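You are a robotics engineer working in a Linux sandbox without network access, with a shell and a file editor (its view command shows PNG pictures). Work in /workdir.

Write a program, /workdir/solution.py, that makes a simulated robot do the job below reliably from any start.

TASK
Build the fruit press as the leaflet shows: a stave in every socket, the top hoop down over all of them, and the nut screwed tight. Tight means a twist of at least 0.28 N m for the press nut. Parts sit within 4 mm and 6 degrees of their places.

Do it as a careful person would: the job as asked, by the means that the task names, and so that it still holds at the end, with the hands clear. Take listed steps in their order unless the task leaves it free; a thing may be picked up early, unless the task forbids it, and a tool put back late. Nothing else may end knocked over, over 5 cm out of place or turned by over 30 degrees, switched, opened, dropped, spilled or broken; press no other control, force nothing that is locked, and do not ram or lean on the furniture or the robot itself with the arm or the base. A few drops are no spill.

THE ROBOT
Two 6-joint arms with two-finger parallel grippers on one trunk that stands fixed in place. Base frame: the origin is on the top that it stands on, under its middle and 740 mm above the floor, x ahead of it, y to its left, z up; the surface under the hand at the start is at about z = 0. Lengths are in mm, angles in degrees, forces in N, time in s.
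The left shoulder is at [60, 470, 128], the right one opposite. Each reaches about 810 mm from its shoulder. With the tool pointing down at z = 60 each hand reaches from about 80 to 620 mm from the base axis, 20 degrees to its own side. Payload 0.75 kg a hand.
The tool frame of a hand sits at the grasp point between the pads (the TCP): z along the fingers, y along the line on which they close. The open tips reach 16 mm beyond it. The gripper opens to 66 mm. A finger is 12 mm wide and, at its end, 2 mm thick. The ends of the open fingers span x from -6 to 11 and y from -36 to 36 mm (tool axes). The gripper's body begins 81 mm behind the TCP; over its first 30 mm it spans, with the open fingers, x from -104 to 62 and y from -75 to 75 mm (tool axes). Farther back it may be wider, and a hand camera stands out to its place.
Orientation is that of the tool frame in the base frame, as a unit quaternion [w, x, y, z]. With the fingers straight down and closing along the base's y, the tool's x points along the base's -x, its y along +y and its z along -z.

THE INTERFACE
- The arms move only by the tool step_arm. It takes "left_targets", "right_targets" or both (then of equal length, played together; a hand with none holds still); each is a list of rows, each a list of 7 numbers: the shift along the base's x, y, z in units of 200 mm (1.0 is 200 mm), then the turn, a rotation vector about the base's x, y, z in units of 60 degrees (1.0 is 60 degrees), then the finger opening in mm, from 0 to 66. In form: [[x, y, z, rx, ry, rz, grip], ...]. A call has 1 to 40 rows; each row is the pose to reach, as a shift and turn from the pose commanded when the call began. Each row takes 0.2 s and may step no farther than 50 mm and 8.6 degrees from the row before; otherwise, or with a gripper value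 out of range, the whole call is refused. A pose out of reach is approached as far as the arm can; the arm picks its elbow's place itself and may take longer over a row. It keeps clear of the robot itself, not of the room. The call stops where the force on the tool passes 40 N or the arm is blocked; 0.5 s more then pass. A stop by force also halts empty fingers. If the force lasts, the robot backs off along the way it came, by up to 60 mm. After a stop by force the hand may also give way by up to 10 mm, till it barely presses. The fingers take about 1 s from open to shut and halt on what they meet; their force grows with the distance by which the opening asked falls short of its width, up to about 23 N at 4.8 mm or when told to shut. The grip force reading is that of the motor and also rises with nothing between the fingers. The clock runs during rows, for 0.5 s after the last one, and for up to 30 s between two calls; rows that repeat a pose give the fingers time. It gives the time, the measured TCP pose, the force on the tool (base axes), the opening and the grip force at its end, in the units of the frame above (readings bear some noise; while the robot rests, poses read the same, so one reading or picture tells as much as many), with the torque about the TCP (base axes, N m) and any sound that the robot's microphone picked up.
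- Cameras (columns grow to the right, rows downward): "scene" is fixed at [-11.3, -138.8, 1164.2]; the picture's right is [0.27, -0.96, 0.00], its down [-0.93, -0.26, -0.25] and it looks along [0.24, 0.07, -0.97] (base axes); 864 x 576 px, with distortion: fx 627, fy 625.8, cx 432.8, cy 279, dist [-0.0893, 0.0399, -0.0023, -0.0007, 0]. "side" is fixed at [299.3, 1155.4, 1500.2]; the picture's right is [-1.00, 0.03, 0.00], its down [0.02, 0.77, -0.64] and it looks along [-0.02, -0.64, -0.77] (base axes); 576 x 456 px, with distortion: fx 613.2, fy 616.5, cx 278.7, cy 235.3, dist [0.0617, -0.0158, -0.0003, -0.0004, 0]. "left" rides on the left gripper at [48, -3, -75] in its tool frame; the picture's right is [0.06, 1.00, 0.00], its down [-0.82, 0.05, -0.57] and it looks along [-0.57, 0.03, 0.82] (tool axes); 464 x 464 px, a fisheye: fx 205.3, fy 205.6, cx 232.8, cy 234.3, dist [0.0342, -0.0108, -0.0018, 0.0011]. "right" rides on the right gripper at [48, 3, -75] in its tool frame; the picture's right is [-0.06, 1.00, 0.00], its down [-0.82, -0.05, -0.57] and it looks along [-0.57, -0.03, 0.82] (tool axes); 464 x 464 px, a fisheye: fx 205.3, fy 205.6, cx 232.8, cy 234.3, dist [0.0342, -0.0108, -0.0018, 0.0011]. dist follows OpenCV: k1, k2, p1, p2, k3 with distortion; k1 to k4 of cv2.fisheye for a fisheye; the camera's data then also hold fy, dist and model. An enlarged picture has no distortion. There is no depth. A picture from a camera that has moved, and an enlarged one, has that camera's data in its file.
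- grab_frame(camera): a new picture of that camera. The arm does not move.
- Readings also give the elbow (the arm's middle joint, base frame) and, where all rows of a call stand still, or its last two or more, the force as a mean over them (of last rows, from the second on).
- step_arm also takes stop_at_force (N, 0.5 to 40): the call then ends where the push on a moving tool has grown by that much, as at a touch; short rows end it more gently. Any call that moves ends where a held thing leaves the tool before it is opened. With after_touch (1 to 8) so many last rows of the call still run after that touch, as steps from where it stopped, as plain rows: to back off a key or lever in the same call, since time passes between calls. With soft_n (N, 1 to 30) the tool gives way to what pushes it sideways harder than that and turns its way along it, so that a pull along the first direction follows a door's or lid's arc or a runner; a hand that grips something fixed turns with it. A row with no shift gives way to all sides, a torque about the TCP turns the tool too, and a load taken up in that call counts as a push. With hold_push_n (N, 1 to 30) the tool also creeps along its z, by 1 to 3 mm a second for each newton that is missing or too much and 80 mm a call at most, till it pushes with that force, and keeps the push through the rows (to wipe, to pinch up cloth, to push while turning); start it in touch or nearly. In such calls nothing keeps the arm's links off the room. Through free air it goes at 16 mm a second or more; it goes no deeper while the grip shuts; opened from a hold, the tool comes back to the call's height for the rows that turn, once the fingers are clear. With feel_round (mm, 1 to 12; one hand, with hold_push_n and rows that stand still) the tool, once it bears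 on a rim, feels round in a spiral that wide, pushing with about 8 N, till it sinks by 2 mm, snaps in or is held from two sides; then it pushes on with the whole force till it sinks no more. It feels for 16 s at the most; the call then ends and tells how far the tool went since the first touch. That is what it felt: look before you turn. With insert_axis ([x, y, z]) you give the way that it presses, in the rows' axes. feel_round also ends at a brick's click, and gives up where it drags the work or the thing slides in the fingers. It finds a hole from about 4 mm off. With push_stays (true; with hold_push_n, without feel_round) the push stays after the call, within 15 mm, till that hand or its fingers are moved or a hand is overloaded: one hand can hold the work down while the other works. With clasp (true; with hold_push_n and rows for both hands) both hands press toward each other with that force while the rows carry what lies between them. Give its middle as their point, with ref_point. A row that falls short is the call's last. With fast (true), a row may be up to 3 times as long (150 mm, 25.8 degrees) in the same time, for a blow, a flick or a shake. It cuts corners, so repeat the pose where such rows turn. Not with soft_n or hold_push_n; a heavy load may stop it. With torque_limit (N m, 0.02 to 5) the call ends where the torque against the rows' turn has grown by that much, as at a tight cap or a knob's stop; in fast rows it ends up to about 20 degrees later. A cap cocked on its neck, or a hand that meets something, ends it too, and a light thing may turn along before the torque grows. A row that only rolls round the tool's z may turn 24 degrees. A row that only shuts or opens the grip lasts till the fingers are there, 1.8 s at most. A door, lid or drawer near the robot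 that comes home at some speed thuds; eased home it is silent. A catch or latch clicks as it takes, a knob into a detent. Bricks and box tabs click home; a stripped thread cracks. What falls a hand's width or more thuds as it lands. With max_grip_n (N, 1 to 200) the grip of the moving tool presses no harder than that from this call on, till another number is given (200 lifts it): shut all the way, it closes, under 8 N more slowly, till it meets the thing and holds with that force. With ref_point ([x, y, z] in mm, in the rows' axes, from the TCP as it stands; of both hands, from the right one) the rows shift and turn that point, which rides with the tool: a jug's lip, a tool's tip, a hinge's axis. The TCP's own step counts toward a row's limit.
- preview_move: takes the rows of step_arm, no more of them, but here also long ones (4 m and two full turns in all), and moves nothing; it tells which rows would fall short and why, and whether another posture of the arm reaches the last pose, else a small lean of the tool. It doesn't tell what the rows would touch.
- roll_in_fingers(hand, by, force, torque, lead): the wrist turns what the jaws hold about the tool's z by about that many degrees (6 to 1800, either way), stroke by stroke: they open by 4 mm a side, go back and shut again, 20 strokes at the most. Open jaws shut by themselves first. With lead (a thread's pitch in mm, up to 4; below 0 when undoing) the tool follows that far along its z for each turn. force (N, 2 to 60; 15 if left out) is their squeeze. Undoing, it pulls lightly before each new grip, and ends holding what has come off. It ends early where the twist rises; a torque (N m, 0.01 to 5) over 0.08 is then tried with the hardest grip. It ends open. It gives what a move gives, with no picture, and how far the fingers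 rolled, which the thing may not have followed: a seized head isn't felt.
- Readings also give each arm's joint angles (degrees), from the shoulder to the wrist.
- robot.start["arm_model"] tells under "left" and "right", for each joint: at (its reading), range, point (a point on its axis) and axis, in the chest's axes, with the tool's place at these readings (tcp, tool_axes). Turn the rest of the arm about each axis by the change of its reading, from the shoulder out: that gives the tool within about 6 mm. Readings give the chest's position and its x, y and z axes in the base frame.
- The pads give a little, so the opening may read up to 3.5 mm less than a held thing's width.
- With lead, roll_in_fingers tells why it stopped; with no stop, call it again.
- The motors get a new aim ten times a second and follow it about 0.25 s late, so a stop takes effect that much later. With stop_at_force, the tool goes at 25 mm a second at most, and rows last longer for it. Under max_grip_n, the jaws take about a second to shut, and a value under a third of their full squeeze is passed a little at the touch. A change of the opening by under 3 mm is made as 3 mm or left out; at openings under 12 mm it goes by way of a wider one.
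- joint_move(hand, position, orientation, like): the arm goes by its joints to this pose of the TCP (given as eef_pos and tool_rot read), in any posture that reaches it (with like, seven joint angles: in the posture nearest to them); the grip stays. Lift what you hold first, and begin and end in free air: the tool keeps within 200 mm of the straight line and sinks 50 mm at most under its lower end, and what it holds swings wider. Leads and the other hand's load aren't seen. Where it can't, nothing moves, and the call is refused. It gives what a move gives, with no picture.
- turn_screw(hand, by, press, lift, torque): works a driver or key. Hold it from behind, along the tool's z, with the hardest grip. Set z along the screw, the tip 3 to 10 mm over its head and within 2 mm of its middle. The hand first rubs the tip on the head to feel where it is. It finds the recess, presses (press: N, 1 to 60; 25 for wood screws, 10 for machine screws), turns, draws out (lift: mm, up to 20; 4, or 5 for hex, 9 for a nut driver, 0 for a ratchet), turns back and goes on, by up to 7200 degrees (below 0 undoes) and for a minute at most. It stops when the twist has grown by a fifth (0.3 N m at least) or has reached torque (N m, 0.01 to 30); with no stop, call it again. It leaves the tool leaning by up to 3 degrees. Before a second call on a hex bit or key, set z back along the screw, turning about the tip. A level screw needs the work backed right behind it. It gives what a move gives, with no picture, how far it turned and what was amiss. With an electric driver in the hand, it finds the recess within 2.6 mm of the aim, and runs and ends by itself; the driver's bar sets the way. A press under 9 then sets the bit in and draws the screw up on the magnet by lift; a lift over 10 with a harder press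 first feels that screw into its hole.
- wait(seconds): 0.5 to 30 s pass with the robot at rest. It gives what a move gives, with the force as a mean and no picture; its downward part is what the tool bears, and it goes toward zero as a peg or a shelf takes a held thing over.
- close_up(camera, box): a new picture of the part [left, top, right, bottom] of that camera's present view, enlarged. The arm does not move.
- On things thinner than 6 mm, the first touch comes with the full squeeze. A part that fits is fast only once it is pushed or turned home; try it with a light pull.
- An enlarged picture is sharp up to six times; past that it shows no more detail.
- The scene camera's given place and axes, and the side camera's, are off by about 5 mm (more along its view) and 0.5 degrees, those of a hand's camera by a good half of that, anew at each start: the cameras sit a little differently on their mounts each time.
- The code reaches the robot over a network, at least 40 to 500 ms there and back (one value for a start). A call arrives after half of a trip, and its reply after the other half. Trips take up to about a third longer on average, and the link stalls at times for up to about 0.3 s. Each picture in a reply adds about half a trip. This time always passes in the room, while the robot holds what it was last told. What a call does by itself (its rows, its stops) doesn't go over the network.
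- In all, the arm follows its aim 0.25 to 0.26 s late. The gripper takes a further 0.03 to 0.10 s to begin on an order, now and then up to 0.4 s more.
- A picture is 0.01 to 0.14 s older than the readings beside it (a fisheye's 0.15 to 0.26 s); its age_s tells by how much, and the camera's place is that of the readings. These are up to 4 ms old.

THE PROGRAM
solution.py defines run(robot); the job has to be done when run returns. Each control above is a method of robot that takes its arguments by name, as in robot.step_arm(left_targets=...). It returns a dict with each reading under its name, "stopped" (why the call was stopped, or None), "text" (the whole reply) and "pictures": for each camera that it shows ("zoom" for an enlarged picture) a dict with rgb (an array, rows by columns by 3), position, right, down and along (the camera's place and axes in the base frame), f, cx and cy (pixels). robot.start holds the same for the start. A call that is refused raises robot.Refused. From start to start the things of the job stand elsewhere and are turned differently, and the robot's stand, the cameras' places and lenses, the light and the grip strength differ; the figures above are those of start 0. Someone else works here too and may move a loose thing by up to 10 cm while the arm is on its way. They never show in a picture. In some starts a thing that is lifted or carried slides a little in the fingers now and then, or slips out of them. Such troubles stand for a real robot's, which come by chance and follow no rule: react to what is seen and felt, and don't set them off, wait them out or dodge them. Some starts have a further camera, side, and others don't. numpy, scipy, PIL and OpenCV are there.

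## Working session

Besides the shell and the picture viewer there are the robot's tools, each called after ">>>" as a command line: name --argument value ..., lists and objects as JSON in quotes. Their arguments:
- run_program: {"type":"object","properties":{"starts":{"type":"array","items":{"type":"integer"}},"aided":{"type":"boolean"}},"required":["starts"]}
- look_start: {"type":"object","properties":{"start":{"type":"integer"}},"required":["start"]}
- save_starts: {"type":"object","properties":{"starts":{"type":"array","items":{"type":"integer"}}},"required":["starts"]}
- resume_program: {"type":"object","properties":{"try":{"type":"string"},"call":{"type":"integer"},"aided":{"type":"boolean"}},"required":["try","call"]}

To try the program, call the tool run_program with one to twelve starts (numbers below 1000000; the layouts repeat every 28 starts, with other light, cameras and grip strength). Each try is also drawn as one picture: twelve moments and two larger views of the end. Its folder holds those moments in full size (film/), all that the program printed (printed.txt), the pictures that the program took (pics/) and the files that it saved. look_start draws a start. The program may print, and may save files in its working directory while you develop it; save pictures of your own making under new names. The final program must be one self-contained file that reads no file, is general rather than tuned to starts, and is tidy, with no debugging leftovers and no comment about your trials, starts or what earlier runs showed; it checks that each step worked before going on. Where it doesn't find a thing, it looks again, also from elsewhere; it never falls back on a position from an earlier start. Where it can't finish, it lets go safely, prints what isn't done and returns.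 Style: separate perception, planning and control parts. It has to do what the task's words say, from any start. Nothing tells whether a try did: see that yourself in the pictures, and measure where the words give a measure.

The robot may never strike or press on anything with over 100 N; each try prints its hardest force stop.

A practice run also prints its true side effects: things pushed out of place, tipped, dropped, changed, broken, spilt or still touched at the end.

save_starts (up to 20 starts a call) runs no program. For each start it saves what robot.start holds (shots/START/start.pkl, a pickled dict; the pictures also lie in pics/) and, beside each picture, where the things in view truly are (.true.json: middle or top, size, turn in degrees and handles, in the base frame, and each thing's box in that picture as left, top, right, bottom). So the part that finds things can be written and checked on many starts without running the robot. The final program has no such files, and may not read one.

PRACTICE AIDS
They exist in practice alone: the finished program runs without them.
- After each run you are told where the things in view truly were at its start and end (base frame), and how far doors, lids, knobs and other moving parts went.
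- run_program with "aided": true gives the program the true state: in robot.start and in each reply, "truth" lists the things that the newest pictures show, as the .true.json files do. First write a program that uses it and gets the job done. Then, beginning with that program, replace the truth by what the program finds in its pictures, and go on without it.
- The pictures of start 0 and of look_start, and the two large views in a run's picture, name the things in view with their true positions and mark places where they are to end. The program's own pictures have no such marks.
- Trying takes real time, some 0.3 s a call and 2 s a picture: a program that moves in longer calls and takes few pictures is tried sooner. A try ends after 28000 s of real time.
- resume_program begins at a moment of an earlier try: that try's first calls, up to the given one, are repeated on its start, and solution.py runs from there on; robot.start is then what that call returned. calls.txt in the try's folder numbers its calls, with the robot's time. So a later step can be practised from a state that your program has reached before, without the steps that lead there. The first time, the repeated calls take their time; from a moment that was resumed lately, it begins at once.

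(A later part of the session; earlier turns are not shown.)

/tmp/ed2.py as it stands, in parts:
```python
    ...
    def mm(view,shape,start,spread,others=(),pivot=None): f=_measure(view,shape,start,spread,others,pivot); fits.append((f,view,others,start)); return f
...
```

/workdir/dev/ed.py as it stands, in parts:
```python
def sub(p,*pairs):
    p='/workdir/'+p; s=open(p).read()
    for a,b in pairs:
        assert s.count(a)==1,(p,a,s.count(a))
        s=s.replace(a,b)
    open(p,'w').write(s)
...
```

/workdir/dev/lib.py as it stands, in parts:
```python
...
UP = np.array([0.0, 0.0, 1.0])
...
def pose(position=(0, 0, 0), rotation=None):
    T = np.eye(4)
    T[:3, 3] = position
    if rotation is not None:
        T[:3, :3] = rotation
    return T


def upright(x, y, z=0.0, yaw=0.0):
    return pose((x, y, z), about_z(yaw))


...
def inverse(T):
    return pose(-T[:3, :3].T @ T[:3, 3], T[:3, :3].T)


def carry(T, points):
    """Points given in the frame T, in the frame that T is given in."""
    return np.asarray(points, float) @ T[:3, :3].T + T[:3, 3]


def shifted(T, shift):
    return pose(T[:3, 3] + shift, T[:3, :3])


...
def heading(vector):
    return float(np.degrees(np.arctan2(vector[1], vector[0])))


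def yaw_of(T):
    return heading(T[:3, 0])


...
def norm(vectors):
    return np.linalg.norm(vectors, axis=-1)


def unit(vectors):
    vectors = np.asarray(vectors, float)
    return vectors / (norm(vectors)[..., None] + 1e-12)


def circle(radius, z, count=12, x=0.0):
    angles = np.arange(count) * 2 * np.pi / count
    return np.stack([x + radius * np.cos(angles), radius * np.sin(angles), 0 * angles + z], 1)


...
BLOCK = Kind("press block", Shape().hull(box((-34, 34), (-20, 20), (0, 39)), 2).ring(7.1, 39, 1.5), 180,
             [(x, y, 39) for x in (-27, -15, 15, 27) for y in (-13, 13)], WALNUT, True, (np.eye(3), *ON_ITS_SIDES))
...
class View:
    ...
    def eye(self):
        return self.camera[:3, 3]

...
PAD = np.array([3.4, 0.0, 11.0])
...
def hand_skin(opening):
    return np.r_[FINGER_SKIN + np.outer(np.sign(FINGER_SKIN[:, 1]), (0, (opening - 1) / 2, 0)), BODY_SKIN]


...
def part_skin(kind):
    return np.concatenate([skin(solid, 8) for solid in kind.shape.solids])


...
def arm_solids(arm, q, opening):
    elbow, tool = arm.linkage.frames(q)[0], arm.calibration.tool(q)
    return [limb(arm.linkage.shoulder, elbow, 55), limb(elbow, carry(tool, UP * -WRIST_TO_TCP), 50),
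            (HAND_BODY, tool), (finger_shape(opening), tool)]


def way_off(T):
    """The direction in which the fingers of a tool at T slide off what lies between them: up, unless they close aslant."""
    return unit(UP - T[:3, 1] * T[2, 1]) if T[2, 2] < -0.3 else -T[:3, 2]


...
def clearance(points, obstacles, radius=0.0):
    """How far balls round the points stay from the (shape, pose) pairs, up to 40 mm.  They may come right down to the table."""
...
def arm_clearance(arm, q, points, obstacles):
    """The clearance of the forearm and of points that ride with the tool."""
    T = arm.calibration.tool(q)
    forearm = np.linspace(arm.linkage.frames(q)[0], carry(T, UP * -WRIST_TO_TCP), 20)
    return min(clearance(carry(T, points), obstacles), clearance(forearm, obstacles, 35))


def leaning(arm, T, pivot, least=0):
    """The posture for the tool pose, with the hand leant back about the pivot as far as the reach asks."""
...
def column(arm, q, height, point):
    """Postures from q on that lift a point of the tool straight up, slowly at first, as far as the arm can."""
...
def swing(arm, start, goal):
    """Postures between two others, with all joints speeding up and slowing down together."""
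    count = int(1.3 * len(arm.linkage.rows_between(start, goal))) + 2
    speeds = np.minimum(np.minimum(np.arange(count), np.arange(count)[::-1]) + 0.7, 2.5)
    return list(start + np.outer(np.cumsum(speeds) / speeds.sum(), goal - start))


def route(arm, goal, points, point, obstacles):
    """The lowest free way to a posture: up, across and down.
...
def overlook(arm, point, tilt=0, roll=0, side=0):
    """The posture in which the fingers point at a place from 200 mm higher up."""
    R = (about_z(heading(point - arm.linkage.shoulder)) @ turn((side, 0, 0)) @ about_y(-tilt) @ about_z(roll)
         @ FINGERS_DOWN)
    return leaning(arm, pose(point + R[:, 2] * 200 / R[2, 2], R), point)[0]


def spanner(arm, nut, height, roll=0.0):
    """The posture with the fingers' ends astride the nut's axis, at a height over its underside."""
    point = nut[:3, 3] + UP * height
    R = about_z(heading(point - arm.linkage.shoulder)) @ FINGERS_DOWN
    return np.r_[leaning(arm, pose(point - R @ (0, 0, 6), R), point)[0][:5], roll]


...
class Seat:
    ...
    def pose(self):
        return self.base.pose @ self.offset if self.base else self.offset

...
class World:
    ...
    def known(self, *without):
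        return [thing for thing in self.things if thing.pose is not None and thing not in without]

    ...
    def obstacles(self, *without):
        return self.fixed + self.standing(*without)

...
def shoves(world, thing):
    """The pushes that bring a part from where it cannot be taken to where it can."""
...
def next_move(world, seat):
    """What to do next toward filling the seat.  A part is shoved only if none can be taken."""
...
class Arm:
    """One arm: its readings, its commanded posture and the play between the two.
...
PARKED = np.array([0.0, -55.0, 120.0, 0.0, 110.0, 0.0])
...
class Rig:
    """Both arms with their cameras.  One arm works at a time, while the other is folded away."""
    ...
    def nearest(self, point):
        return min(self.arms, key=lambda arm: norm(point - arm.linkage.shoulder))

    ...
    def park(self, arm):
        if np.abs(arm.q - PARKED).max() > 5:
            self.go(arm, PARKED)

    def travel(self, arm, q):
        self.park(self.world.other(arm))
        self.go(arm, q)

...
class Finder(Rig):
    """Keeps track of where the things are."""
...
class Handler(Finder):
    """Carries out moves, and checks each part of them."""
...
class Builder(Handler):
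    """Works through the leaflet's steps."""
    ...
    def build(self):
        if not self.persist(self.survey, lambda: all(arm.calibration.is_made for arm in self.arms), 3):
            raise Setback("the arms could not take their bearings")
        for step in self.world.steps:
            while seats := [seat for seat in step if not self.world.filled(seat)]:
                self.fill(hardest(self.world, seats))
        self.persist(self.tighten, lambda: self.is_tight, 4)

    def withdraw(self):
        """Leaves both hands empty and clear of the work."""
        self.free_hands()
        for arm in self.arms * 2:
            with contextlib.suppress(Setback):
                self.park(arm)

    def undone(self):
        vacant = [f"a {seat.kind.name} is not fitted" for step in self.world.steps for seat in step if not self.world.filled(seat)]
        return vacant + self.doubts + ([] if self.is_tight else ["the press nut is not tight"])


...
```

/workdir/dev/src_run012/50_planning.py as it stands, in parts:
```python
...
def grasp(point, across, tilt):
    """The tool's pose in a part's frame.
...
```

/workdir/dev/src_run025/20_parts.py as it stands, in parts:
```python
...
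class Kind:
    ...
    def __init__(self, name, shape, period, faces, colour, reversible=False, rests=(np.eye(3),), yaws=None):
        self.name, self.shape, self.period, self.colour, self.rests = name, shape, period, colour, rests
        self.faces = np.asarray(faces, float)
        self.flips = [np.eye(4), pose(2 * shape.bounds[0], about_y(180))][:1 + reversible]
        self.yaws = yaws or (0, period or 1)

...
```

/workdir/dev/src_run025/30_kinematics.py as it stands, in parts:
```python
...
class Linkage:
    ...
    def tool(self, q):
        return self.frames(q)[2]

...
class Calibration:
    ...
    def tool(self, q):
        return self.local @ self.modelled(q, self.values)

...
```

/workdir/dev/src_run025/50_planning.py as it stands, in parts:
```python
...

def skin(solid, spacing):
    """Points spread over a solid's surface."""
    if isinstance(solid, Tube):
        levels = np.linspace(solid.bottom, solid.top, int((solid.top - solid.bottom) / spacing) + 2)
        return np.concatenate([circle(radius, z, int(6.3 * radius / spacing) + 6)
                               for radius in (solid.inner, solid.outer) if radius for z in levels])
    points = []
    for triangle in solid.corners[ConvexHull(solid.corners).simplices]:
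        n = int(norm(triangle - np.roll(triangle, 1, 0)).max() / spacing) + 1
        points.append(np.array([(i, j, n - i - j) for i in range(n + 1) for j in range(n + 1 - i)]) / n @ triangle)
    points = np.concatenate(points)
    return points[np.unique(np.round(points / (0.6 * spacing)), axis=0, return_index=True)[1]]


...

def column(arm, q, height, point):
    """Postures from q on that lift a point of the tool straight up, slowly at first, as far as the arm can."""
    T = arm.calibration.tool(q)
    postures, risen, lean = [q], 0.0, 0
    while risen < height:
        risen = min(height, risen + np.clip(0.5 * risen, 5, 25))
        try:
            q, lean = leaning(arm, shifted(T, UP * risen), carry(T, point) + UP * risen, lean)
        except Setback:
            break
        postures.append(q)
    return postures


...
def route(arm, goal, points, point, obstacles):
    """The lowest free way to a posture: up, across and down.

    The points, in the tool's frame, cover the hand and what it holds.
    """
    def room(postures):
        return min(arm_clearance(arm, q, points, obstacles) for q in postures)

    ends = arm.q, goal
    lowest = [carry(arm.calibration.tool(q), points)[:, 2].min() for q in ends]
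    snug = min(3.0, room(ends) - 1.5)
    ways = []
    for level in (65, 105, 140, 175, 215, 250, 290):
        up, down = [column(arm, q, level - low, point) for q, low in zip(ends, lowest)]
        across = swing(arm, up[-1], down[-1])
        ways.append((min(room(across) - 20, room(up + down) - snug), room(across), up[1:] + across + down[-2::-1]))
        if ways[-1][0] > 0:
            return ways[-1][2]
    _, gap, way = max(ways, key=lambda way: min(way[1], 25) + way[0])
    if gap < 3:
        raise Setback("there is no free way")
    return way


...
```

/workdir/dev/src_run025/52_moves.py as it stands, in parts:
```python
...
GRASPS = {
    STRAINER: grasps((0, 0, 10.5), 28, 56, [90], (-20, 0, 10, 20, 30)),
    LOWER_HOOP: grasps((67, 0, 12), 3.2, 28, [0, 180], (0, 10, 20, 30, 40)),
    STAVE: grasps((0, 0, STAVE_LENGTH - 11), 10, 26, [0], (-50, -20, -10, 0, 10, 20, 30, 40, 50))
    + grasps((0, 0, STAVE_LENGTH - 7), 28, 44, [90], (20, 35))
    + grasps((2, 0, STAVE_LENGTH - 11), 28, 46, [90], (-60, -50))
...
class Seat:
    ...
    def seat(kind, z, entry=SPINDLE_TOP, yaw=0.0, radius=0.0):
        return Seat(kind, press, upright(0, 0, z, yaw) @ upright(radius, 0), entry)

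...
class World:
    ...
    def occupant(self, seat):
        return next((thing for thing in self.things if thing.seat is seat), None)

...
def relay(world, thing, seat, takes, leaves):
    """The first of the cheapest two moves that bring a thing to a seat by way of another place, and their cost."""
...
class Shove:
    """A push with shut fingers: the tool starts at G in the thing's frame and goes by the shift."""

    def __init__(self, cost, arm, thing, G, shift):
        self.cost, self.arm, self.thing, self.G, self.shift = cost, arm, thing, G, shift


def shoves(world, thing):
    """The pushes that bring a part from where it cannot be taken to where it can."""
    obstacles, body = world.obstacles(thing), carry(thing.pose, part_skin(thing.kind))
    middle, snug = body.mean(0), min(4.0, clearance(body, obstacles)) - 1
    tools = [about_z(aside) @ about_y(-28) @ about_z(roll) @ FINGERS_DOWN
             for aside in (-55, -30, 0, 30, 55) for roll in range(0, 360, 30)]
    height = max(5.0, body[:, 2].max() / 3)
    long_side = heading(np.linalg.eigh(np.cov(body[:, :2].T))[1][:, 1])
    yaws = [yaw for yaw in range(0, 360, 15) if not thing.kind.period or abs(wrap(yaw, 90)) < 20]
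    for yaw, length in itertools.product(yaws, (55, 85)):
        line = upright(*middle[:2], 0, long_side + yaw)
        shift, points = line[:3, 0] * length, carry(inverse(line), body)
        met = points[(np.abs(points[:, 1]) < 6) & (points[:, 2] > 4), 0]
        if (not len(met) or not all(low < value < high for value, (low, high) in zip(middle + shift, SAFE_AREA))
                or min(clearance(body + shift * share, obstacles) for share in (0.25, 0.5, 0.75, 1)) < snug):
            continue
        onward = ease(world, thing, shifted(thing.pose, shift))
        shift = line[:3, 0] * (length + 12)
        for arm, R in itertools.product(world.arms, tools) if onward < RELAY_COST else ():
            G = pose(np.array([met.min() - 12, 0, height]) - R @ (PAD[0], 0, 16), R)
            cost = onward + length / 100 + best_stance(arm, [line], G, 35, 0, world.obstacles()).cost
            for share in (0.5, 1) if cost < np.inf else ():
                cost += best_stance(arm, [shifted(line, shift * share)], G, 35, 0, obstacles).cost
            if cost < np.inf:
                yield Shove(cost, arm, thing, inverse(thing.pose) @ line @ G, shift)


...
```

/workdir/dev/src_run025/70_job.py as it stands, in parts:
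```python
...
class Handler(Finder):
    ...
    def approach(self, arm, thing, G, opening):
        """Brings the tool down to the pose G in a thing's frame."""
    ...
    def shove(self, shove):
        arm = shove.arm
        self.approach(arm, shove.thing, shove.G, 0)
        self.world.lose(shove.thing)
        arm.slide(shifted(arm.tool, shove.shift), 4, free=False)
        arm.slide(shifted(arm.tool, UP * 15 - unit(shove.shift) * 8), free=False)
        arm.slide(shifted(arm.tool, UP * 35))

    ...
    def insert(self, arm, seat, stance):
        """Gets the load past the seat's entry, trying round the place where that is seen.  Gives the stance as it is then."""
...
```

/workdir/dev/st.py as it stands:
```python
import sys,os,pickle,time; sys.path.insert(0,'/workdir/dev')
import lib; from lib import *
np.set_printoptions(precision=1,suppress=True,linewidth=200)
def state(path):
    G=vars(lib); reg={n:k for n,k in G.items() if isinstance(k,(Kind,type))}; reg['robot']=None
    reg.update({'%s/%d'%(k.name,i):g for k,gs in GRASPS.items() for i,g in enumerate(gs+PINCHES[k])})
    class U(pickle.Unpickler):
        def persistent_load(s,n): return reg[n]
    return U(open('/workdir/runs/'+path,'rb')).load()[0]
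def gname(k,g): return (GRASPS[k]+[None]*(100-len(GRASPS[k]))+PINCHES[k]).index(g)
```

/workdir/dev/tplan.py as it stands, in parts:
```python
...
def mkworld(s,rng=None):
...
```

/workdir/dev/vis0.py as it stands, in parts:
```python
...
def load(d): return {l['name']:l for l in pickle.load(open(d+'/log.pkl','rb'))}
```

```bash
cd /workdir; cat > /tmp/t.py <<'E'
from st import *
b=state('025_start34/state_388.pkl'); w=b.world
th=[t for t in w.known() if t.kind is BLOCK and not t.fitted][0]
sh=sorted(shoves(w,th),key=lambda s:s.cost); print(len(sh))
for s in (sh[0],sh[6]):
    arm=s.arm; T=th.pose@s.G; H=shifted(T,way_off(T)*50)
    q,lean=leaning(arm,H,carry(H,PAD)); print(arm.q,q, arm.tool[:3,3])
    other=w.other(arm); obs=w.obstacles()+arm_solids(other,other.q,other.width)
    pts=hand_skin(66)
    ends=arm.q,q
    lowest = [carry(arm.calibration.tool(q), pts)[:, 2].min() for q in ends]
    for level in (65, 105, 140, 175, 215, 250, 290):
        up, down = [column(arm, q, level - low, PAD) for q, low in zip(ends, lowest)]
        across = swing(arm, up[-1], down[-1])
        print(level,[round(arm_clearance(arm,c,pts,obs)) for c in across])
        c=min(across,key=lambda c:arm_clearance(arm,c,pts,obs)); print('   ',arm.calibration.tool(c)[:3,3],[ (i,round(arm_clearance(arm,c,pts,[o]))) for i,o in enumerate(obs) if arm_clearance(arm,c,pts,[o])<10])
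E
cd dev; OMP_NUM_THREADS=1 PYTHONPATH=/workdir/dev:$PYTHONPATH timeout 500 python3 /tmp/t.py; cat ../src/30_kinematics.py
```

```text
98
[ 60.3  32.1  55.7  16.6  65.9 -27.3] [121.1  19.2  99.5 -24.1  76.3  11.1] [311.6  76.9 187.9]
65 [13, -5, 10, -6, 18, 40, 40, 25, -5, -20, -20, -21, -20, -11, -3, 11, 25, 31]
    [  3.7 -20.6 103. ] [(0, -1), (1, -21)]
105 [13, -5, 12, -2, 23, 40, 40, 30, 0, -18, -20, -19, -20, -6, -1, 11, 22, 27]
    [ 22.9  -5.9 134. ] [(1, -20)]
140 [14, -5, 9, 6, 34, 40, 40, 20, -10, -20, -18, -18, -15, 3, 12, 21, 26]
    [ 31.4  -0.4 157.2] [(1, -20)]
175 [15, -5, 17, 14, 40, 40, 40, 26, -4, -19, -11, -19, -20, 5, 14, 23, 27]
    [-25.  -51.7 189.6] [(1, -20)]
215 [28, 21, 37, 40, 40, 40, 40, 39, 9, -8, -8, -17, -19, -6, 19, 26, 30]
    [-24.1 -49.9 230.5] [(1, -19)]
250 [40, 40, 40, 40, 40, 40, 40, 40, 21, -3, -7, -14, -19, -15, 12, 30, 33]
    [-23.7 -47.5 267. ] [(1, -19)]
290 [40, 40, 40, 40, 40, 40, 40, 40, 32, 12, 4, -7, -19, -20, 3, 20, 27]
    [-37.3 -66.5 306.9] [(1, -20)]
[ 60.3  32.1  55.7  16.6  65.9 -27.3] [122.4   9.4 114.4 -31.6  60.   -9.1] [311.6  76.9 187.9]
65 [13, -6, 9, -1, 26, 40, 40, 9, -11, -12, -17, -7, -11, 1, 27, 40, 40]
    [ 14.7 -22.  111. ] [(0, 1), (1, -17)]
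105 [14, -6, 11, 4, 33, 40, 40, 15, -4, -9, -20, -11, -3, 3, 23, 40, 40]
    [ 13.2 -23.9 140.9] [(1, -20)]
140 [14, -5, 14, 10, 38, 40, 40, 20, 3, -6, -20, -14, 3, 6, 21, 37, 40]
    [ 12.3 -24.8 166.3] [(1, -20)]
175 [15, -6, 23, 22, 40, 40, 40, 26, 9, -2, -19, -19, 9, 9, 22, 35, 40]
    [ 11.9 -24.8 192.9] [(1, -19)]
215 [29, 25, 40, 40, 40, 40, 40, 38, 20, 10, -19, -18, 4, 14, 24, 35, 40]
    [ 12.5 -22.  235. ] [(1, -19)]
250 [40, 40, 40, 40, 40, 40, 40, 40, 29, 17, -15, -18, -6, 21, 27, 36, 40]
    [ -6.1 -37.  274.3] [(1, -18)]
290 [40, 40, 40, 40, 40, 40, 40, 40, 40, 20, -15, -20, -8, 24, 32, 40, 40]
    [ -5.  -39.1 307.4] [(1, -20)]
# =============================================================================
# Kinematics
# =============================================================================

UPPER_ARM = np.array([60.0, 0.0, 300.0])
FOREARM = 300.0
WRIST_TO_TCP = 199.7
JOINT_LOW = np.array([-175.0, -104.0, 2.0, -175.0, -105.0, -175.0])
JOINT_HIGH = np.array([175.0, 70.0, 178.0, 175.0, 126.0, 175.0])
FINGERS_DOWN = np.diag([-1.0, 1.0, -1.0])


def loads(q):
    """How hard the arm's weight pulls on each joint, as a share of the most."""
    upper, fore = np.sin(np.radians([q[1] + 11.3, q[1] + q[2]]))
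    hand = (about_y(q[1] + q[2]) @ about_z(q[3]) @ about_y(q[4]))[:, 2]
    return np.array([0, 0.55 * upper + 0.4 * fore + 0.12 * hand[0], fore + 0.3 * hand[0], -fore * hand[1], hand[0], 0])


class Linkage:
    """The nominal arm.  Joints: waist, shoulder, elbow, forearm roll, wrist pitch, tool roll."""

    def __init__(self, shoulder):
        self.shoulder = np.asarray(shoulder, float)

    def frames(self, q):
        """Elbow, wrist and tool pose."""
        R = about_z(q[0]) @ about_y(q[1])
        elbow = self.shoulder + R @ UPPER_ARM
        R = R @ about_y(q[2])
        wrist = elbow + R[:, 2] * FOREARM
        R = R @ about_z(q[3]) @ about_y(q[4]) @ about_z(q[5])
        return elbow, wrist, pose(wrist + R[:, 2] * WRIST_TO_TCP, R)

    def tool(self, q):
        return self.frames(q)[2]

    def joints(self, T):
        """The elbow-up, wrist-down posture for a tool pose; None beyond its reach."""
        wrist = T[:3, 3] - T[:3, 2] * WRIST_TO_TCP - self.shoulder
        upper, kink = norm(UPPER_ARM), np.arctan2(UPPER_ARM[0], UPPER_ARM[2])
        cosine = (wrist @ wrist - upper ** 2 - FOREARM ** 2) / (2 * upper * FOREARM)
        if abs(cosine) > 1:
            return None
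        bend = np.arccos(cosine)
        lean = (np.arctan2(norm(wrist[:2]), wrist[2])
                - np.arctan2(FOREARM * np.sin(bend), upper + FOREARM * np.cos(bend)))
        arm = [heading(wrist), np.degrees(lean - kink), np.degrees(bend + kink)]
        M = (about_z(arm[0]) @ about_y(arm[1] + arm[2])).T @ T[:3, :3]
        return np.array(arm + [heading(M[:, 2]), np.degrees(np.arccos(np.clip(M[2, 2], -1, 1))),
                               heading([-M[2, 0], M[2, 1]])])

    def room(self, q):
        """How many degrees a posture stays from the joints' ends, a straight elbow or wrist, and the forearm."""
        if q is None:
            return -1.0
        forearm = (about_y(q[4]) @ about_z(q[5]))[2] * -1
        block_to_forearm = np.degrees(np.arccos(forearm @ unit((-1, 0, 1))))
        return min((q - JOINT_LOW).min(), (JOINT_HIGH - q).min(), q[2] - 28, q[4] - 12, 110 - abs(q[3]), block_to_forearm - 25)

    def jacobian(self, q, point=None):
        """Step of the tool (turn, then shift of the point) for a degree of each joint."""
        T = self.tool(q)
        point = T[:3, 3] if point is None else point
        return np.stack([step_between(T, self.tool(q + d * 0.01), point) * 100 for d in np.eye(6)], 1)

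    def rows_between(self, start, goal):
        """Evenly spaced postures up to the goal, near enough to each other to be rows."""
        for count in itertools.count(1):
            postures = np.linspace(start, goal, count + 1)
            tools = [self.tool(q) for q in postures]
            steps = np.array([step_between(A, B, A[:3, 3]) for A, B in zip(tools, tools[1:])])
            rolls_only = np.abs(goal - start)[:5].max() < 1e-6
            if norm(steps[:, :3]).max() < (23 if rolls_only else 8.4) and norm(steps[:, 3:]).max() < 48:
                return postures[1:]


class Calibration:
    """Where the tool and its camera truly are for given joint readings.

    The unknowns are the joints' offsets, their sag under the arm's weight, the
    camera's seat on the gripper and the shoulder's place in the room.  They are
    fitted to what the camera has seen of the press.  What is left over at the
    latest sighting is kept as a local correction.
    """

    SPREAD = np.r_[[2.0] * 6, [0.7] * 4, [0.4] * 3, [0.4] * 3, [0.5] * 3, [10.0, 10.0, 3.0]]
    USUAL = np.r_[[0.0] * 6, 0.0, 1.0, 0.0, 0.0, [0.0] * 12]
    SCATTER = np.diag([0.12] * 3 + [0.4] * 3) ** 2

    def __init__(self, linkage, mount):
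        self.linkage, self.seat = linkage, mount
        self.values = self.USUAL.copy()
        self.sightings = []
        self.local = np.eye(4)

    @property
    def is_made(self):
        return len(self.sightings) > 3

    def mount(self, values=None):
        values = self.values if values is None else values
        return nudged(self.seat, values[10:16], np.array([0, 0, 16]))

    def stand(self, values):
        return nudged(np.eye(4), values[16:], self.linkage.shoulder)

    @staticmethod
    def bend(q, values):
        return values[:6] + np.r_[0, values[6:10], 0] * loads(q)

    def modelled(self, q, values):
        return self.stand(values) @ self.linkage.tool(q + self.bend(q, values))

    def tool(self, q):
        return self.local @ self.modelled(q, self.values)

    def joints(self, T):
        """The readings at which the tool is truly at T; None beyond its reach."""
        bent = self.linkage.joints(inverse(self.local @ self.stand(self.values)) @ T)
        return None if bent is None else bent - self.bend(bent - self.bend(bent, self.values), self.values)

    def add_sighting(self, q, camera, information, pivot):
        """The camera's pose was measured, with this information on a step about the pivot."""
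        covariance = np.linalg.inv(information + 1e-4 * np.eye(6)) + self.SCATTER
        self.sightings.append((q, camera, np.linalg.cholesky(np.linalg.inv(covariance)).T, pivot))
        self.sightings = self.sightings[:6] + self.sightings[6:][-14:]

        def misfit(values):
            mount = self.mount(values)
            errors = [root @ step_between(seen, self.modelled(q, values) @ mount, pivot)
                      for q, seen, root, pivot in self.sightings]
            return np.concatenate([(values - self.USUAL) / self.SPREAD] + [e / (1 + e @ e / 30) ** 0.25 for e in errors])

        self.values = least_squares(misfit, self.values, x_scale=self.SPREAD, max_nfev=8).x
        self.local = camera @ inverse(self.modelled(q, self.values) @ self.mount())
```

```bash
cd /workdir; cat > /tmp/e.py <<'E'
import sys; sys.path.insert(0,'dev')
from ed import *
sub('src/50_planning.py',
('''    """The lowest free way to a posture: up, across and down.
''','''    """The lowest free way to a posture: up, across and down.  To get round the mast the arm draws in on its way.
'''),
('''    for level in (65, 105, 140, 175, 215, 250, 290):
        up, down = [column(arm, q, level - low, point) for q, low in zip(ends, lowest)]
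        across = swing(arm, up[-1], down[-1])
''','''    for share, level in itertools.product((None, 0.5, 0, 1), (65, 105, 140, 175, 215, 250, 290)):
        up, down = [column(arm, q, level - low, point) for q, low in zip(ends, lowest)]
        via = [] if share is None else [DRAWN_IN + (up[-1] + share * (down[-1] - up[-1])) * (1, 0, 0, 0, 0, 1)]
        across = [q for a, b in itertools.pairwise([up[-1], *via, down[-1]]) for q in swing(arm, a, b)]
'''),
('''def skin(solid, spacing):''','''DRAWN_IN = np.array([0.0, -35.0, 95.0, 0.0, 110.0, 0.0])


def skin(solid, spacing):'''))
sub('src/52_moves.py',
('''    def __init__(self, cost, arm, thing, G, shift):
        self.cost, self.arm, self.thing, self.G, self.shift = cost, arm, thing, G, shift
''','''    def __init__(self, cost, way, thing, G, shift):
        self.cost, self.thing, self.G, self.shift = cost, thing, G, shift
        self.arm, self.way = way[0], way
'''),
('''                yield Shove(cost, arm, thing, inverse(thing.pose) @ line @ G, shift)''',
'''                way = arm, round(heading(R[:, 2]) + heading(shift)) // 20
                yield Shove(cost + 2 * world.mishaps[way], way, thing, inverse(thing.pose) @ line @ G, shift)'''))
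sub('src/70_job.py',
('''        arm = shove.arm
        self.approach(arm, shove.thing, shove.G, 0)
''','''        arm = shove.arm
        self.world.mishaps[shove.way] += 1
        self.approach(arm, shove.thing, shove.G, 0)
'''))
E
python3 /tmp/e.py; python3 --version; python3 dev/build.py; cat src/00_head.py src/20_parts.py
```

```text
Python 3.13.15
"""Builds the fruit press of the leaflet with two arms.

Order of work: strainer disc, lower hoop, ten staves, top hoop, press plate,
two crossed press blocks, washer, press nut.

Lengths are in mm and angles in degrees.  A pose is a 4x4 matrix.  A part's own
frame sits at the middle of its underside, with z up.
"""
import collections
import contextlib
import functools
import itertools

import cv2
import numpy as np
from scipy.optimize import least_squares
from scipy.spatial import ConvexHull
from scipy.spatial.transform import Rotation


class Setback(Exception):
    """A step did not work out."""


class Impasse(Setback):
    """There is nothing to be tried as things stand."""


# A fit to a picture that shows too little ends in a ValueError.
TROUBLES = Setback, ValueError
# =============================================================================
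# The things, with their measures
# =============================================================================

FLOOR, SOCKET_TOP, COLLAR_TOP, RIM_TOP, SPINDLE_TOP = 40.0, 59.0, 66.1, 53.8, 192.0
STAVE_LENGTH, STAVE_CIRCLE = 110.0, 57.6
RACK_FLOOR, RACK_TOP, RACK_SLOTS = 6.0, 30.0, (-90, -45, 0, 45, 90)
THREAD_START, NUT_SEAT = 179.0, 167.0


def press_rims():
    """The pan with its spout, the collar and the spindle."""
    shape = Shape(Tube(0, 101.2, 0, FLOOR), Tube(98, 101.2, 0, RIM_TOP), Tube(72.3, 75, FLOOR, COLLAR_TOP),
                  Tube(0, 6, FLOOR, SPINDLE_TOP - 1), box((-126, -100), (-4, 4), (0, 42)))
    shape.ring(101.2, RIM_TOP, 4).ring(98, RIM_TOP, 4, darker=-1)
    shape.ring(75, COLLAR_TOP, 4, darker=1).ring(72.3, COLLAR_TOP, 4, darker=-1)
    return shape.ring(5, SPINDLE_TOP, 1).barrel(6, UP * (SPINDLE_TOP - 45), UP * (SPINDLE_TOP - 3))


@functools.cache
def press_shape(filled=()):
    """The whole base with its four feet and ten sockets, and with staves in the sockets at these yaws."""
    shape = press_rims()
    for yaw in filled:
        shape.hull(Hull(stave_solid(STAVE_CIRCLE, FLOOR).corners @ about_z(yaw).T), 8)
    for k in range(10):
        R = about_z(36 * k)
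        for radius, side in ((49.7, -1), (52.1, 1)):
            shape.line(R @ (radius, -15, SOCKET_TOP + 1.1), R @ (radius, 15, SOCKET_TOP + 1.1), 4, side * R[:, 0])
        for side in (-1, 1):
            shape.line(R @ (52.6, 14.5 * side, SOCKET_TOP), R @ (64.4, 14.5 * side, SOCKET_TOP), 2.5, -side * R[:, 1])
    for k in range(4):
        foot = np.array([(106, -9, 4), (122, -9, 4), (122, 9, 4), (106, 9, 4)]) @ about_z(45 + 90 * k).T
        shape.solids.append(Hull(np.r_[foot, foot * (1, 1, 0)]))
        for a, b in zip(foot, foot[1:]):
            shape.line(a, b, 3)
    return shape


def stave_solid(x=0.0, z=0.0):
    levels = ((0, 2), (4, 0), (STAVE_LENGTH - 4, 0), (STAVE_LENGTH, 2))
    return Hull([(x + i * (5 - cut), j * (14 - cut), z + level) for i in (-1, 1) for j in (-1, 1) for level, cut in levels])


def stave_shape():
    """Its short edges tell as much as its long ones, so they get as many samples."""
    shape = Shape(stave_solid())
    for a, b in shape.solids[0].ridges():
        shape.line(a, b, max(0.6, norm(b - a) / 20))
    return shape


@functools.cache
def rack_shape(filled):
    """A rack with staves in these of its slots."""
    shape = Shape().hull(box((-111.8, 111.8), (-23.3, 23.3), (0, RACK_TOP)), 4)
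    for x in RACK_SLOTS:
        if x in filled:
            shape.hull(stave_solid(x, RACK_FLOOR), 4)
        else:
            rim = np.array([(x - 6, -15.2), (x + 6, -15.2), (x + 6, 15.2), (x - 6, 15.2)])
            for a, b in zip(rim, np.roll(rim, 1, 0)):
                shape.line((*a, RACK_TOP), (*b, RACK_TOP))
    return shape


def nut_shape():
    shape = Shape().tube(6.45, 16, 0, 22, 1.5)
    for side in (-1, 1):
        x = 43.0 * side
        shape.solids += [Hull([(a * side, *p[:2] + (0, 16)) for a in (15, 38) for p in circle(4.7, 0)]),
                         Hull(np.r_[circle(5, 8, x=x), circle(8.5, 13, x=x), circle(8.5, 19, x=x), circle(5, 24, x=x)])]
        shape.barrel(4.8, (17 * side, 0, 16), (34 * side, 0, 16))
        shape.ring(8.5, 13, 2, x=x).ring(8.5, 19, 2, x=x).ring(5, 24, 2, x=x)
    return shape


def leaflet_shape():
    corners = [(0, -210, 0), (0, 210, 0), (140, 210, 262), (140, -210, 262)]
    shape = Shape(Hull(corners + [(188, -210, 0), (188, 210, 0)]))
    for a, b in zip(corners, corners[1:] + corners[:1]):
        shape.line(a, b, 10)
    return shape


def foot_plates(shoulders):
    """The rims of the plates on which the arms stand, without their rear sides."""
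    shape, rim = Shape(), circle(110.4, 4.5, 8) @ about_z(-157.5).T
    for shoulder in shoulders:
        for a, b in itertools.pairwise(rim + shoulder * (1, 1, 0)):
            shape.line(a, b, 6)
    return shape


def finger_shape(width):
    """Both fingers in the tool's frame, with the edges of their ends."""
    shape = Shape()
    for side in (-1, 1):
        def at(x, out, z):
            return x, side * (width / 2 + out), z

        levels = ((16, -1.6, 8.5, 0, 1.7), (-36, -20, 22, 4, 25.5), (-52, -27, 31, 7, 29), (-76, -19, 25, 7, 29))
        shape.solids.append(Hull([at(x, out, z) for z, *xs, inner, outer in levels for x in xs for out in (inner, outer)]))
        shape.line(at(-1.6, 0, 16), at(8.5, 0, 16), 0.5)
        shape.line(at(-1.6, 0, 16), at(-15.3, 3.9, -24), 1.5).line(at(8.5, 1.7, 16), at(16.8, 19.4, -24), 1.5)
    return shape


class Kind:
    """A kind of thing: its shape, the turn after which it looks the same (0 if round) and its colour.

    The colour is given as ranges of warmth, greenness and lightness against the
    table's, and shows at the face points.  It may stand at any yaw unless a range is given.
    Its rests are the ways in which it can lie on the table, the handiest first.
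    """

    def __init__(self, name, shape, period, faces, colour, reversible=False, rests=(np.eye(3),), yaws=None):
        self.name, self.shape, self.period, self.colour, self.rests = name, shape, period, colour, rests
        self.faces = np.asarray(faces, float)
        self.flips = [np.eye(4), pose(2 * shape.bounds[0], about_y(180))][:1 + reversible]
        self.yaws = yaws or (0, period or 1)

    def alike(self, T):
        """The poses in which it takes the same room as at T."""
        return [U @ flip for U in turned(T, self.period) for flip in self.flips]

    def middle(self, T):
        return carry(T, self.shape.bounds[0])

    def righted(self, T):
        """The same pose with a reversible thing's z pointing up rather than down."""
        return max((T @ flip for flip in self.flips), key=lambda U: U[2, 2])

    def spread(self, T, lean, yaw, side, height):
        """How far off a pose may be; the yaw of a round thing that lies level is left alone."""
        return lean, lean, yaw if self.period or abs(T[2, 2]) < 0.99 else 0.01, side, side, height


RED = (0.9, 2.0), (-0.75, -0.25), (-2.0, -0.3)
OAK = (0.6, 1.1), (0.0, 0.13), (-0.8, 0.2)
WALNUT = (0.5, 1.05), (-0.14, 0.0), (-1.6, -0.45)
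BLACK = (-0.15, 0.35), (-0.08, 0.08), (-3.0, -0.55)
STEEL = (0.12, 0.45), (-0.08, 0.08), (-1.2, 0.4)
BRASS = (0.4, 1.8), (0.12, 0.45), (-1.1, 0.4)
PAPER = (0.15, 0.5), (-0.08, 0.08), (-0.45, 0.6)

UPSIDE_DOWN, ON_ITS_SIDES = about_y(180), (about_y(90), about_y(90) @ about_z(90))

RIMS = press_rims()
PRESS = Kind("press", press_shape(), 36, np.r_[circle(87, FLOOR), circle(68, SOCKET_TOP)], RED)
FEET = Kind("press", PRESS.shape, 90, np.r_[circle(119, 4, 4), circle(106, 4, 4)] @ about_z(45).T, RED)
RACK = Kind("rack", rack_shape(RACK_SLOTS), 180, [(x, y, 116) for x in RACK_SLOTS for y in (-6, 6)], OAK)
EMPTY_RACK = Kind("rack", rack_shape(()), 180, [(x, y, RACK_TOP) for x in (-70, 25, 70) for y in (-19, 19)], WALNUT)
STRAINER = Kind("strainer disc", Shape().tube(6.75, 46, 0, 3, 2).tube(6.75, 14, 3, 15, 1.5), 0, circle(35, 3), STEEL)
LOWER_HOOP = Kind("lower hoop", Shape().tube(65.35, 68.5, 0, 20), 0, circle(67, 20, 24), BLACK, True)
STAVE = Kind("stave", stave_shape(), 180, [(0, y, STAVE_LENGTH) for y in (-8, 0, 8)], OAK, True, ON_ITS_SIDES)
TOP_HOOP = Kind("top hoop", Shape(Tube(48.5, 68.3, 0, 19), Tube(46.8, 70, 0, 2)).ring(48.7, 19).ring(68.1, 19).ring(70, 0),
                0, circle(58, 19), RED)
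PLATE = Kind("press plate", Shape().tube(7.1, 45, 0, 12, 2).tube(7.1, 21, 12, 25, 1.5), 0, circle(35, 12), OAK)
BLOCK = Kind("press block", Shape().hull(box((-34, 34), (-20, 20), (0, 39)), 2).ring(7.1, 39, 1.5), 180,
             [(x, y, 39) for x in (-27, -15, 15, 27) for y in (-13, 13)], WALNUT, True, (np.eye(3), *ON_ITS_SIDES))
WASHER = Kind("washer", Shape().tube(6.75, 19, 0, 9, 1.5), 0, circle(13, 9), BRASS, True)
NUT = Kind("press nut", nut_shape(), 180, np.r_[circle(11, 22, 4), [(x, 0, 22) for x in (-43, -26, 26, 43)]], BLACK)
LEAFLET = Kind("leaflet", leaflet_shape(), 360,
               [(0.47 * a, y, 0.88 * a) for a in (8, 80, 150, 220, 289) for y in (-202, -100, 0, 100, 202)], PAPER, yaws=(-45, 45))
STOCK = (PRESS, RACK, RACK, LEAFLET, TOP_HOOP, LOWER_HOOP, PLATE, STRAINER, BLOCK, BLOCK, NUT, WASHER)
```

```bash
cd /workdir; cat > /tmp/e.py <<'E'
import sys; sys.path.insert(0,'dev')
from ed import *
sub('src/52_moves.py',("way = arm, round(heading(R[:, 2]) + heading(shift)) // 20","way = arm, heading(shift) // 20"))
E
python3 /tmp/e.py; python3 dev/build.py; cat > dev/dry.py <<'E'
"""Kinematic dry run of the whole control flow: dry.py STARTS (>=100: one or two loose things moved)"""
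from st import *
import tplan, traceback, copy
MIN={}
def follow(self,path,free=True,rest=1):
    b=B[0]; w=b.world
    if len(path)>12:
        pts=hand_skin(self.width)
        if self.load: pts=np.r_[pts,carry(self.in_hand,part_skin(self.load.kind))]
        other=w.other(self); obs=w.obstacles()+arm_solids(other,other.q,other.width)
        if 'go' in [f.name for f in traceback.extract_stack()[-2:]]:
            g=[arm_clearance(self,q,pts,obs) for q in path]
            room=min(self.linkage.room(q) for q in path)
            if min(g[3:-3])<3 and min(g[3:-3])<min(g[0],g[-1])-1.6: EV.append('tight%.0f(%s)'%(min(g[3:-3]),CUR[0]))
            if room<0: EV.append('room%.0f(%s)'%(room,CUR[0]))
    self.q=np.array(path[-1]); self.command=self.q.copy()
Arm.follow=follow
Arm.fall_in_step=lambda s:None
def grip(self,o): self.opening=o; self.width=o if o or not self.grasp or SH[0] else self.grasp.width
Arm.grip=grip
Arm.trim=lambda s,*a,**k:None
Rig.see_load=lambda s,a:None
Rig.locate=lambda s,*a,**k:None
Rig.see_press=lambda s,a:True
Rig.see_fingers=lambda s,a:None
Builder.survey=lambda s:None
SH=[0]; CUR=['']; EV=[]; B=[None]
_sh=Handler.shove
def shove(self,m):
    T=m.thing.pose; SH[0]=1; EV.append('SHOVE')
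    try: _sh(self,m)
    finally: SH[0]=0
    m.thing.pose=shifted(T,m.shift-12*unit(m.shift))
    for a in self.arms: self.park(a)
Handler.shove=shove
def find(self,things):
    for t in things: t.pose=t.last_pose
Finder.find=find
Finder.review=lambda s:[s.park(a) for a in s.arms]
def tighten(self):
    nut=self.world.occupant(self.world.steps[-1][0]); arm=self.nearest(nut.pose[:3,3]); self.travel(arm,spanner(arm,nut.pose,42)); self.is_tight=True
Builder.tighten=tighten
_adv=Builder.advance
def advance(self,seat): CUR[0]=seat.kind.name; _adv(self,seat)
Builder.advance=advance
_take=Handler.take
def take(self,m):
    if not isinstance(m,Swap) and m.seat.base is not self.world.press: EV.append('relay(%s)'%CUR[0])
    _take(self,m)
Handler.take=take
_rel=Handler.release
lib.print=lambda *a:EV.append('<%s|%s>'%(' '.join(map(str,a)),CUR[0]))
def displace(w,rng):
    for k in range(200):
        th=rng.choice([t for t in w.known() if t.kind in GRASPS and not t.seat]); T=th.pose
        U=upright(*(T[:2,3]+circle(rng.uniform(40,100),0,36)[rng.integers(36),:2]),0,yaw_of(T)+rng.uniform(-40,40))
        if not all(lo<v<hi for v,(lo,hi) in zip(U[:2,3],((0,620),(-560,560)))): continue
        if clearance(carry(U,part_skin(th.kind))+UP*12,w.obstacles(th))>12:
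            th.pose=U; return '%s->%s'%(th.kind.name,U[:2,3].round())
for s in map(int,sys.argv[1:]):
    b=state('025_start34/state_388.pkl'); B[0]=b; EV.clear(); t0=time.time(); rng=np.random.default_rng(s)
    w=tplan.mkworld(s); w.arms=b.arms; b.world=w; note=''
    for a in b.arms:
        a.q=PARKED.copy(); a.width=66; a.load=None; a.calibration.values[:6]=rng.normal(size=6)*1.7; a.calibration.local=np.eye(4)
    if s>=100: note=[displace(w,rng) for k in range(3)]
    try:
        for a in b.arms:
            for tilt, roll, side in ((15, 0, 0), (20, 80, 12), (35, -10, 0), (15, -80, -12)):
                CUR[0]='cal'; b.travel(a, overlook(a, carry(w.press.pose, (0, 0, 50)), tilt, roll, side))
        b.build()
    except Setback as e: EV.append('STOP %s'%e)
    b.withdraw()
    print(s,s%28,note,'OK' if not b.undone() else 'FAIL '+str(b.undone()[:1]),' '.join(EV)[:700],'%.0fs'%(time.time()-t0),flush=True)
E
cd dev; ls /tmp/find_*; export OMP_NUM_THREADS=1 PYTHONPATH=/workdir/dev:$PYTHONPATH; (timeout 560 python3 dry.py 6 0 1 2 3 4 5 7 8 9 10 11 12 13 > /tmp/d1.txt 2>&1 &  timeout 560 python3 dry.py 22 14 15 16 17 18 19 20 21 23 24 25 26 27 > /tmp/d2.txt 2>&1; wait); cat /tmp/d1.txt /tmp/d2.txt
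```

```text
/tmp/find_0.pkl
/tmp/find_14.pkl
6 6  FAIL ['a press block is not fitted'] SHOVE <Setback: there is no free way|press block> <Setback: there is no free way|press block> <Setback: there is no free way|press block> <Setback: there is no free way|press block> <Setback: there is no free way|press block> <Setback: there is no free way|press block> <Setback: there is no free way|press block> <Setback: there is no free way|press block> <Setback: there is no free way|press block> <Setback: there is no free way|press block> <Setback: there is no free way|press block> <Setback: there is no free way|press block> <Setback: there is no free way|press block> <Setback: there is no free way|press block> STOP the press block could not be fitted 409s
0 0  OK  70s
22 22  OK SHOVE 121s
14 14  OK  82s
15 15  OK  92s
16 16  OK relay(press plate) 98s
17 17  OK  78s
18 18  OK  80s
```

```bash
cd /workdir/dev; export OMP_NUM_THREADS=1 PYTHONPATH=/workdir/dev:$PYTHONPATH; (nohup python3 dry.py 1 2 3 4 5 7 8 9 10 11 12 13 19 20 21 23 24 25 26 27 > /tmp/d1.txt 2>&1 &) ; cat > /tmp/t.py <<'E'
import sys; sys.argv=['x']
from dry import *
b=state('025_start34/state_388.pkl'); w=b.world; B[0]=b
th=[t for t in w.known() if t.kind is BLOCK and not t.fitted][0]
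s=next_move(w,w.steps[7][0]); print(s.shift,s.cost)
arm=s.arm; T=th.pose@s.G; H=shifted(T,way_off(T)*50)
q,lean=leaning(arm,H,carry(H,PAD)); print(arm.q,q, arm.tool[:3,3], w.other(arm).q)
other=w.other(arm); obs=w.obstacles()+arm_solids(other,other.q,other.width)
pts=hand_skin(66)
way=route(arm,q,pts,PAD,obs); print([round(arm_clearance(arm,c,pts,obs)) for c in way])
b.shove(s); print(arm.q,EV)
E
timeout 500 python3 /tmp/t.py
```

```text
[66.78  5.48  0.  ] 3.757989819019298
[ 60.31  32.11  55.74  16.62  65.92 -27.31] [121.05  19.2   99.45 -24.14  76.26  11.1 ] [311.61  76.95 187.91] [ -1.49 -55.06 120.39   0.08 109.72  -0.93]
[24, 26, 26, 26, 29, 36, 33, 39, 40, 40, 40, 40, 40, 40, 40, 40, 40, 40, 40, 40, 40, 40, 40, 40, 40, 40, 40, 40, 40, 40, 40, 40, 40, 40, 40, 38, 30, 28, 27, 26, 27, 28, 30, 31, 32, 32, 33, 32]Traceback (most recent call last):
  File "/tmp/t.py", line 11, in <module>
    b.shove(s); print(arm.q,EV)
    ~~~~~~~^^^
  File "/workdir/dev/dry.py", line 34, in shove
    for a in self.arms: self.park(a)
                        ~~~~~~~~~^^^
  File "/workdir/dev/lib.py", line 2013, in park
    self.go(arm, PARKED)
    ~~~~~~~^^^^^^^^^^^^^
  File "/workdir/dev/lib.py", line 2007, in go
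    arm.follow(route(arm, q, points, point, obstacles), rest=2)
               ~~~~~^^^^^^^^^^^^^^^^^^^^^^^^^^^^^^^^^^
  File "/workdir/dev/lib.py", line 1283, in route
    raise Setback("there is no free way")
lib.Setback: there is no free way
```

```bash
cd /workdir/dev; export OMP_NUM_THREADS=1 PYTHONPATH=/workdir/dev:$PYTHONPATH; cat > /tmp/t.py <<'E'
import sys; sys.argv=['x']
from dry import *
b=state('025_start34/state_388.pkl'); w=b.world; B[0]=b
th=[t for t in w.known() if t.kind is BLOCK and not t.fitted][0]
s=next_move(w,w.steps[7][0]); print(s.shift,s.cost)
arm=s.arm
try: b.shove(s)
except Setback: pass
print(arm.q,arm.tool[:3,3],arm.width)
other=w.other(arm); obs=w.obstacles()+arm_solids(other,other.q,other.width); pts=hand_skin(arm.width)
ends=arm.q,PARKED
lowest = [carry(arm.calibration.tool(q), pts)[:, 2].min() for q in ends]
for share, level in itertools.product((None, 0.5, 0), (65, 140, 215, 290)):
        up, down = [column(arm, q, level - low, PAD) for q, low in zip(ends, lowest)]
        via = [] if share is None else [DRAWN_IN + (up[-1] + share * (down[-1] - up[-1])) * (1, 0, 0, 0, 0, 1)]
        across = [q for a, b in itertools.pairwise([up[-1], *via, down[-1]]) for q in swing(arm, a, b)]
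        print(share,level,[round(arm_clearance(arm,c,pts,obs)) for c in up],[round(arm_clearance(arm,c,pts,obs)) for c in across])
        c=min(across,key=lambda c:arm_clearance(arm,c,pts,obs)); print('   ',arm.calibration.tool(c)[:3,3],[ (i,round(arm_clearance(arm,c,pts,[o]))) for i,o in enumerate(obs) if arm_clearance(arm,c,pts,[o])<10])
E
timeout 500 python3 /tmp/t.py
```

```text
[66.78  5.48  0.  ] 3.757989819019298
[110.66  15.74 103.55 -26.92  71.63   2.97] [  9.53 -87.99  78.16] 0
None 65 [18, 17] [6, -20, -16, 20, 40, 40, 40, 40, 40, 40, 40, 40, 40, 40, 40, 40, 40, 40, 40, 40, 40, 40, 40, 40, 40]
    [ 40.27 -93.47  96.09] [(1, -20)]
None 140 [18, 16, 15, 14, 12, 9, 5, -1, -2] [-13, -20, 2, 40, 40, 40, 40, 40, 40, 40, 40, 40, 40, 40, 40, 40, 40, 40, 40, 40, 40, 40, 40, 40]
    [ 41.71 -96.32 167.77] [(1, -20)]
None 215 [18, 16, 15, 14, 12, 9, 5, -1, -8, -14, -19, -19] [-21, -11, 20, 40, 40, 40, 40, 40, 40, 40, 40, 40, 40, 40, 40, 40, 40, 40, 40, 40, 40, 40, 40, 40]
    [ 19.15 -90.57 232.84] [(1, -21)]
None 290 [18, 16, 15, 14, 12, 9, 5, -1, -8, -14, -19, -20, -20, -19, -18] [-16, 0, 39, 40, 40, 40, 40, 40, 40, 40, 40, 40, 40, 40, 40, 40, 40, 40, 40, 40, 40, 40, 40, 40]
    [ 19.18 -90.66 307.15] [(1, -16)]
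0.5 65 [18, 17] [7, -19, -17, 9, 40, 40, 40, 40, 40, 40, 40, 40, 40, 40, 40, 40, 40, 40, 40, 40, 40, 40, 40, 40, 40, 40, 40]
    [ 32.31 -91.32 104.54] [(1, -19)]
0.5 140 [18, 16, 15, 14, 12, 9, 5, -1, -2] [-12, -18, -2, 35, 40, 40, 40, 40, 40, 40, 40, 40, 40, 40, 40, 40, 40, 40, 40, 40, 40, 40, 40, 40, 40, 40]
    [ 34.28 -95.91 175.38] [(1, -18)]
0.5 215 [18, 16, 15, 14, 12, 9, 5, -1, -8, -14, -19, -19] [-20, -7, 28, 40, 40, 40, 40, 40, 40, 40, 40, 40, 40, 40, 40, 40, 40, 40, 40, 40, 40, 40, 40, 40, 40]
    [ 18.4  -91.47 235.18] [(1, -20)]
0.5 290 [18, 16, 15, 14, 12, 9, 5, -1, -8, -14, -19, -20, -20, -19, -18] [-15, 5, 40, 40, 40, 40, 40, 40, 40, 40, 40, 40, 40, 40, 40, 40, 40, 40, 40, 40, 40, 40, 40, 40, 40]
    [ 18.63 -91.95 308.33] [(1, -15)]
0 65 [18, 17] [14, 8, 1, 3, 24, 40, 40, 40, 40, 40, 40, 40, 40, 40, 40, 40, 40, 40, 40, 40, 40, 40, 40, 40, 40, 40, 40, 40, 40, 40]
    [   3.39 -109.27  148.49] [(1, 1)]
0 140 [18, 16, 15, 14, 12, 9, 5, -1, -2] [-3, -5, 2, 26, 40, 40, 40, 40, 40, 40, 40, 40, 40, 40, 40, 40, 40, 40, 40, 40, 40, 40, 40, 40, 40, 40, 40, 40, 40, 40, 40]
    [   6.83 -103.88  184.11] [(1, -5)]
0 215 [18, 16, 15, 14, 12, 9, 5, -1, -8, -14, -19, -19] [-19, -5, 29, 40, 40, 40, 40, 40, 40, 40, 40, 40, 40, 40, 40, 40, 40, 40, 40, 40, 40, 40, 40, 40, 40, 40, 40, 40, 40, 40]
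    [  8.82 -95.32 237.98] [(1, -19)]
0 290 [18, 16, 15, 14, 12, 9, 5, -1, -8, -14, -19, -20, -20, -19, -18] [-14, 13, 40, 40, 40, 40, 40, 40, 40, 40, 40, 40, 40, 40, 40, 40, 40, 40, 40, 40, 40, 40, 40, 40, 40, 40, 40, 40, 40, 40]
    [  9.15 -97.42 310.85] [(1, -14)]
```

```bash
cd /workdir; cat > /tmp/e.py <<'E'
import sys; sys.path.insert(0,'dev')
from ed import *
sub('src/50_planning.py',
('''def column(arm, q, height, point):
    """Postures from q on that lift a point of the tool straight up, slowly at first, as far as the arm can."""
    T = arm.calibration.tool(q)
    postures, risen, lean = [q], 0.0, 0
    while risen < height:
        risen = min(height, risen + np.clip(0.5 * risen, 5, 25))
        try:
            q, lean = leaning(arm, shifted(T, UP * risen), carry(T, point) + UP * risen, lean)
''','''def column(arm, q, height, point, slant):
    """Postures from q on that lift a point of the tool, slowly at first, as far as the arm can.

    With a slant the tool also comes in toward the shoulder, after the first 20 mm.
    """
    T = arm.calibration.tool(q)
    inward = (arm.linkage.shoulder - T[:3, 3]) * (1, 1, 0)
    postures, risen, lean = [q], 0.0, 0
    while risen < height:
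        risen = min(height, risen + np.clip(0.5 * risen, 5, 25))
        shift = UP * risen + inward * np.clip(slant * (risen - 20) / norm(inward), 0, 0.4)
        try:
            q, lean = leaning(arm, shifted(T, shift), carry(T, point) + shift, lean)
'''),
('''    for share, level in itertools.product((None, 0.5, 0, 1), (65, 105, 140, 175, 215, 250, 290)):
        up, down = [column(arm, q, level - low, point) for q, low in zip(ends, lowest)]
        via = [] if share is None else [DRAWN_IN + (up[-1] + share * (down[-1] - up[-1])) * (1, 0, 0, 0, 0, 1)]
''','''    for (draws_in, slant), level in itertools.product(((False, 0), (True, 0), (True, 1.2)), (65, 105, 140, 175, 215, 250, 290)):
        up, down = [column(arm, q, level - low, point, slant) for q, low in zip(ends, lowest)]
        via = [DRAWN_IN + (up[-1] + down[-1]) * (0.5, 0, 0, 0, 0, 0.5)] if draws_in else []
'''))
E
python3 /tmp/e.py; python3 dev/build.py; cd dev; export OMP_NUM_THREADS=1 PYTHONPATH=/workdir/dev:$PYTHONPATH; timeout 560 python3 dry.py 6 34 50; cat /tmp/d1.txt
```

```text
6 6  OK SHOVE 92s
34 6  OK SHOVE 92s
50 22  OK SHOVE 99s
1 1  OK  78s
2 2  OK  82s
3 3  OK  87s
4 4  OK  76s
```

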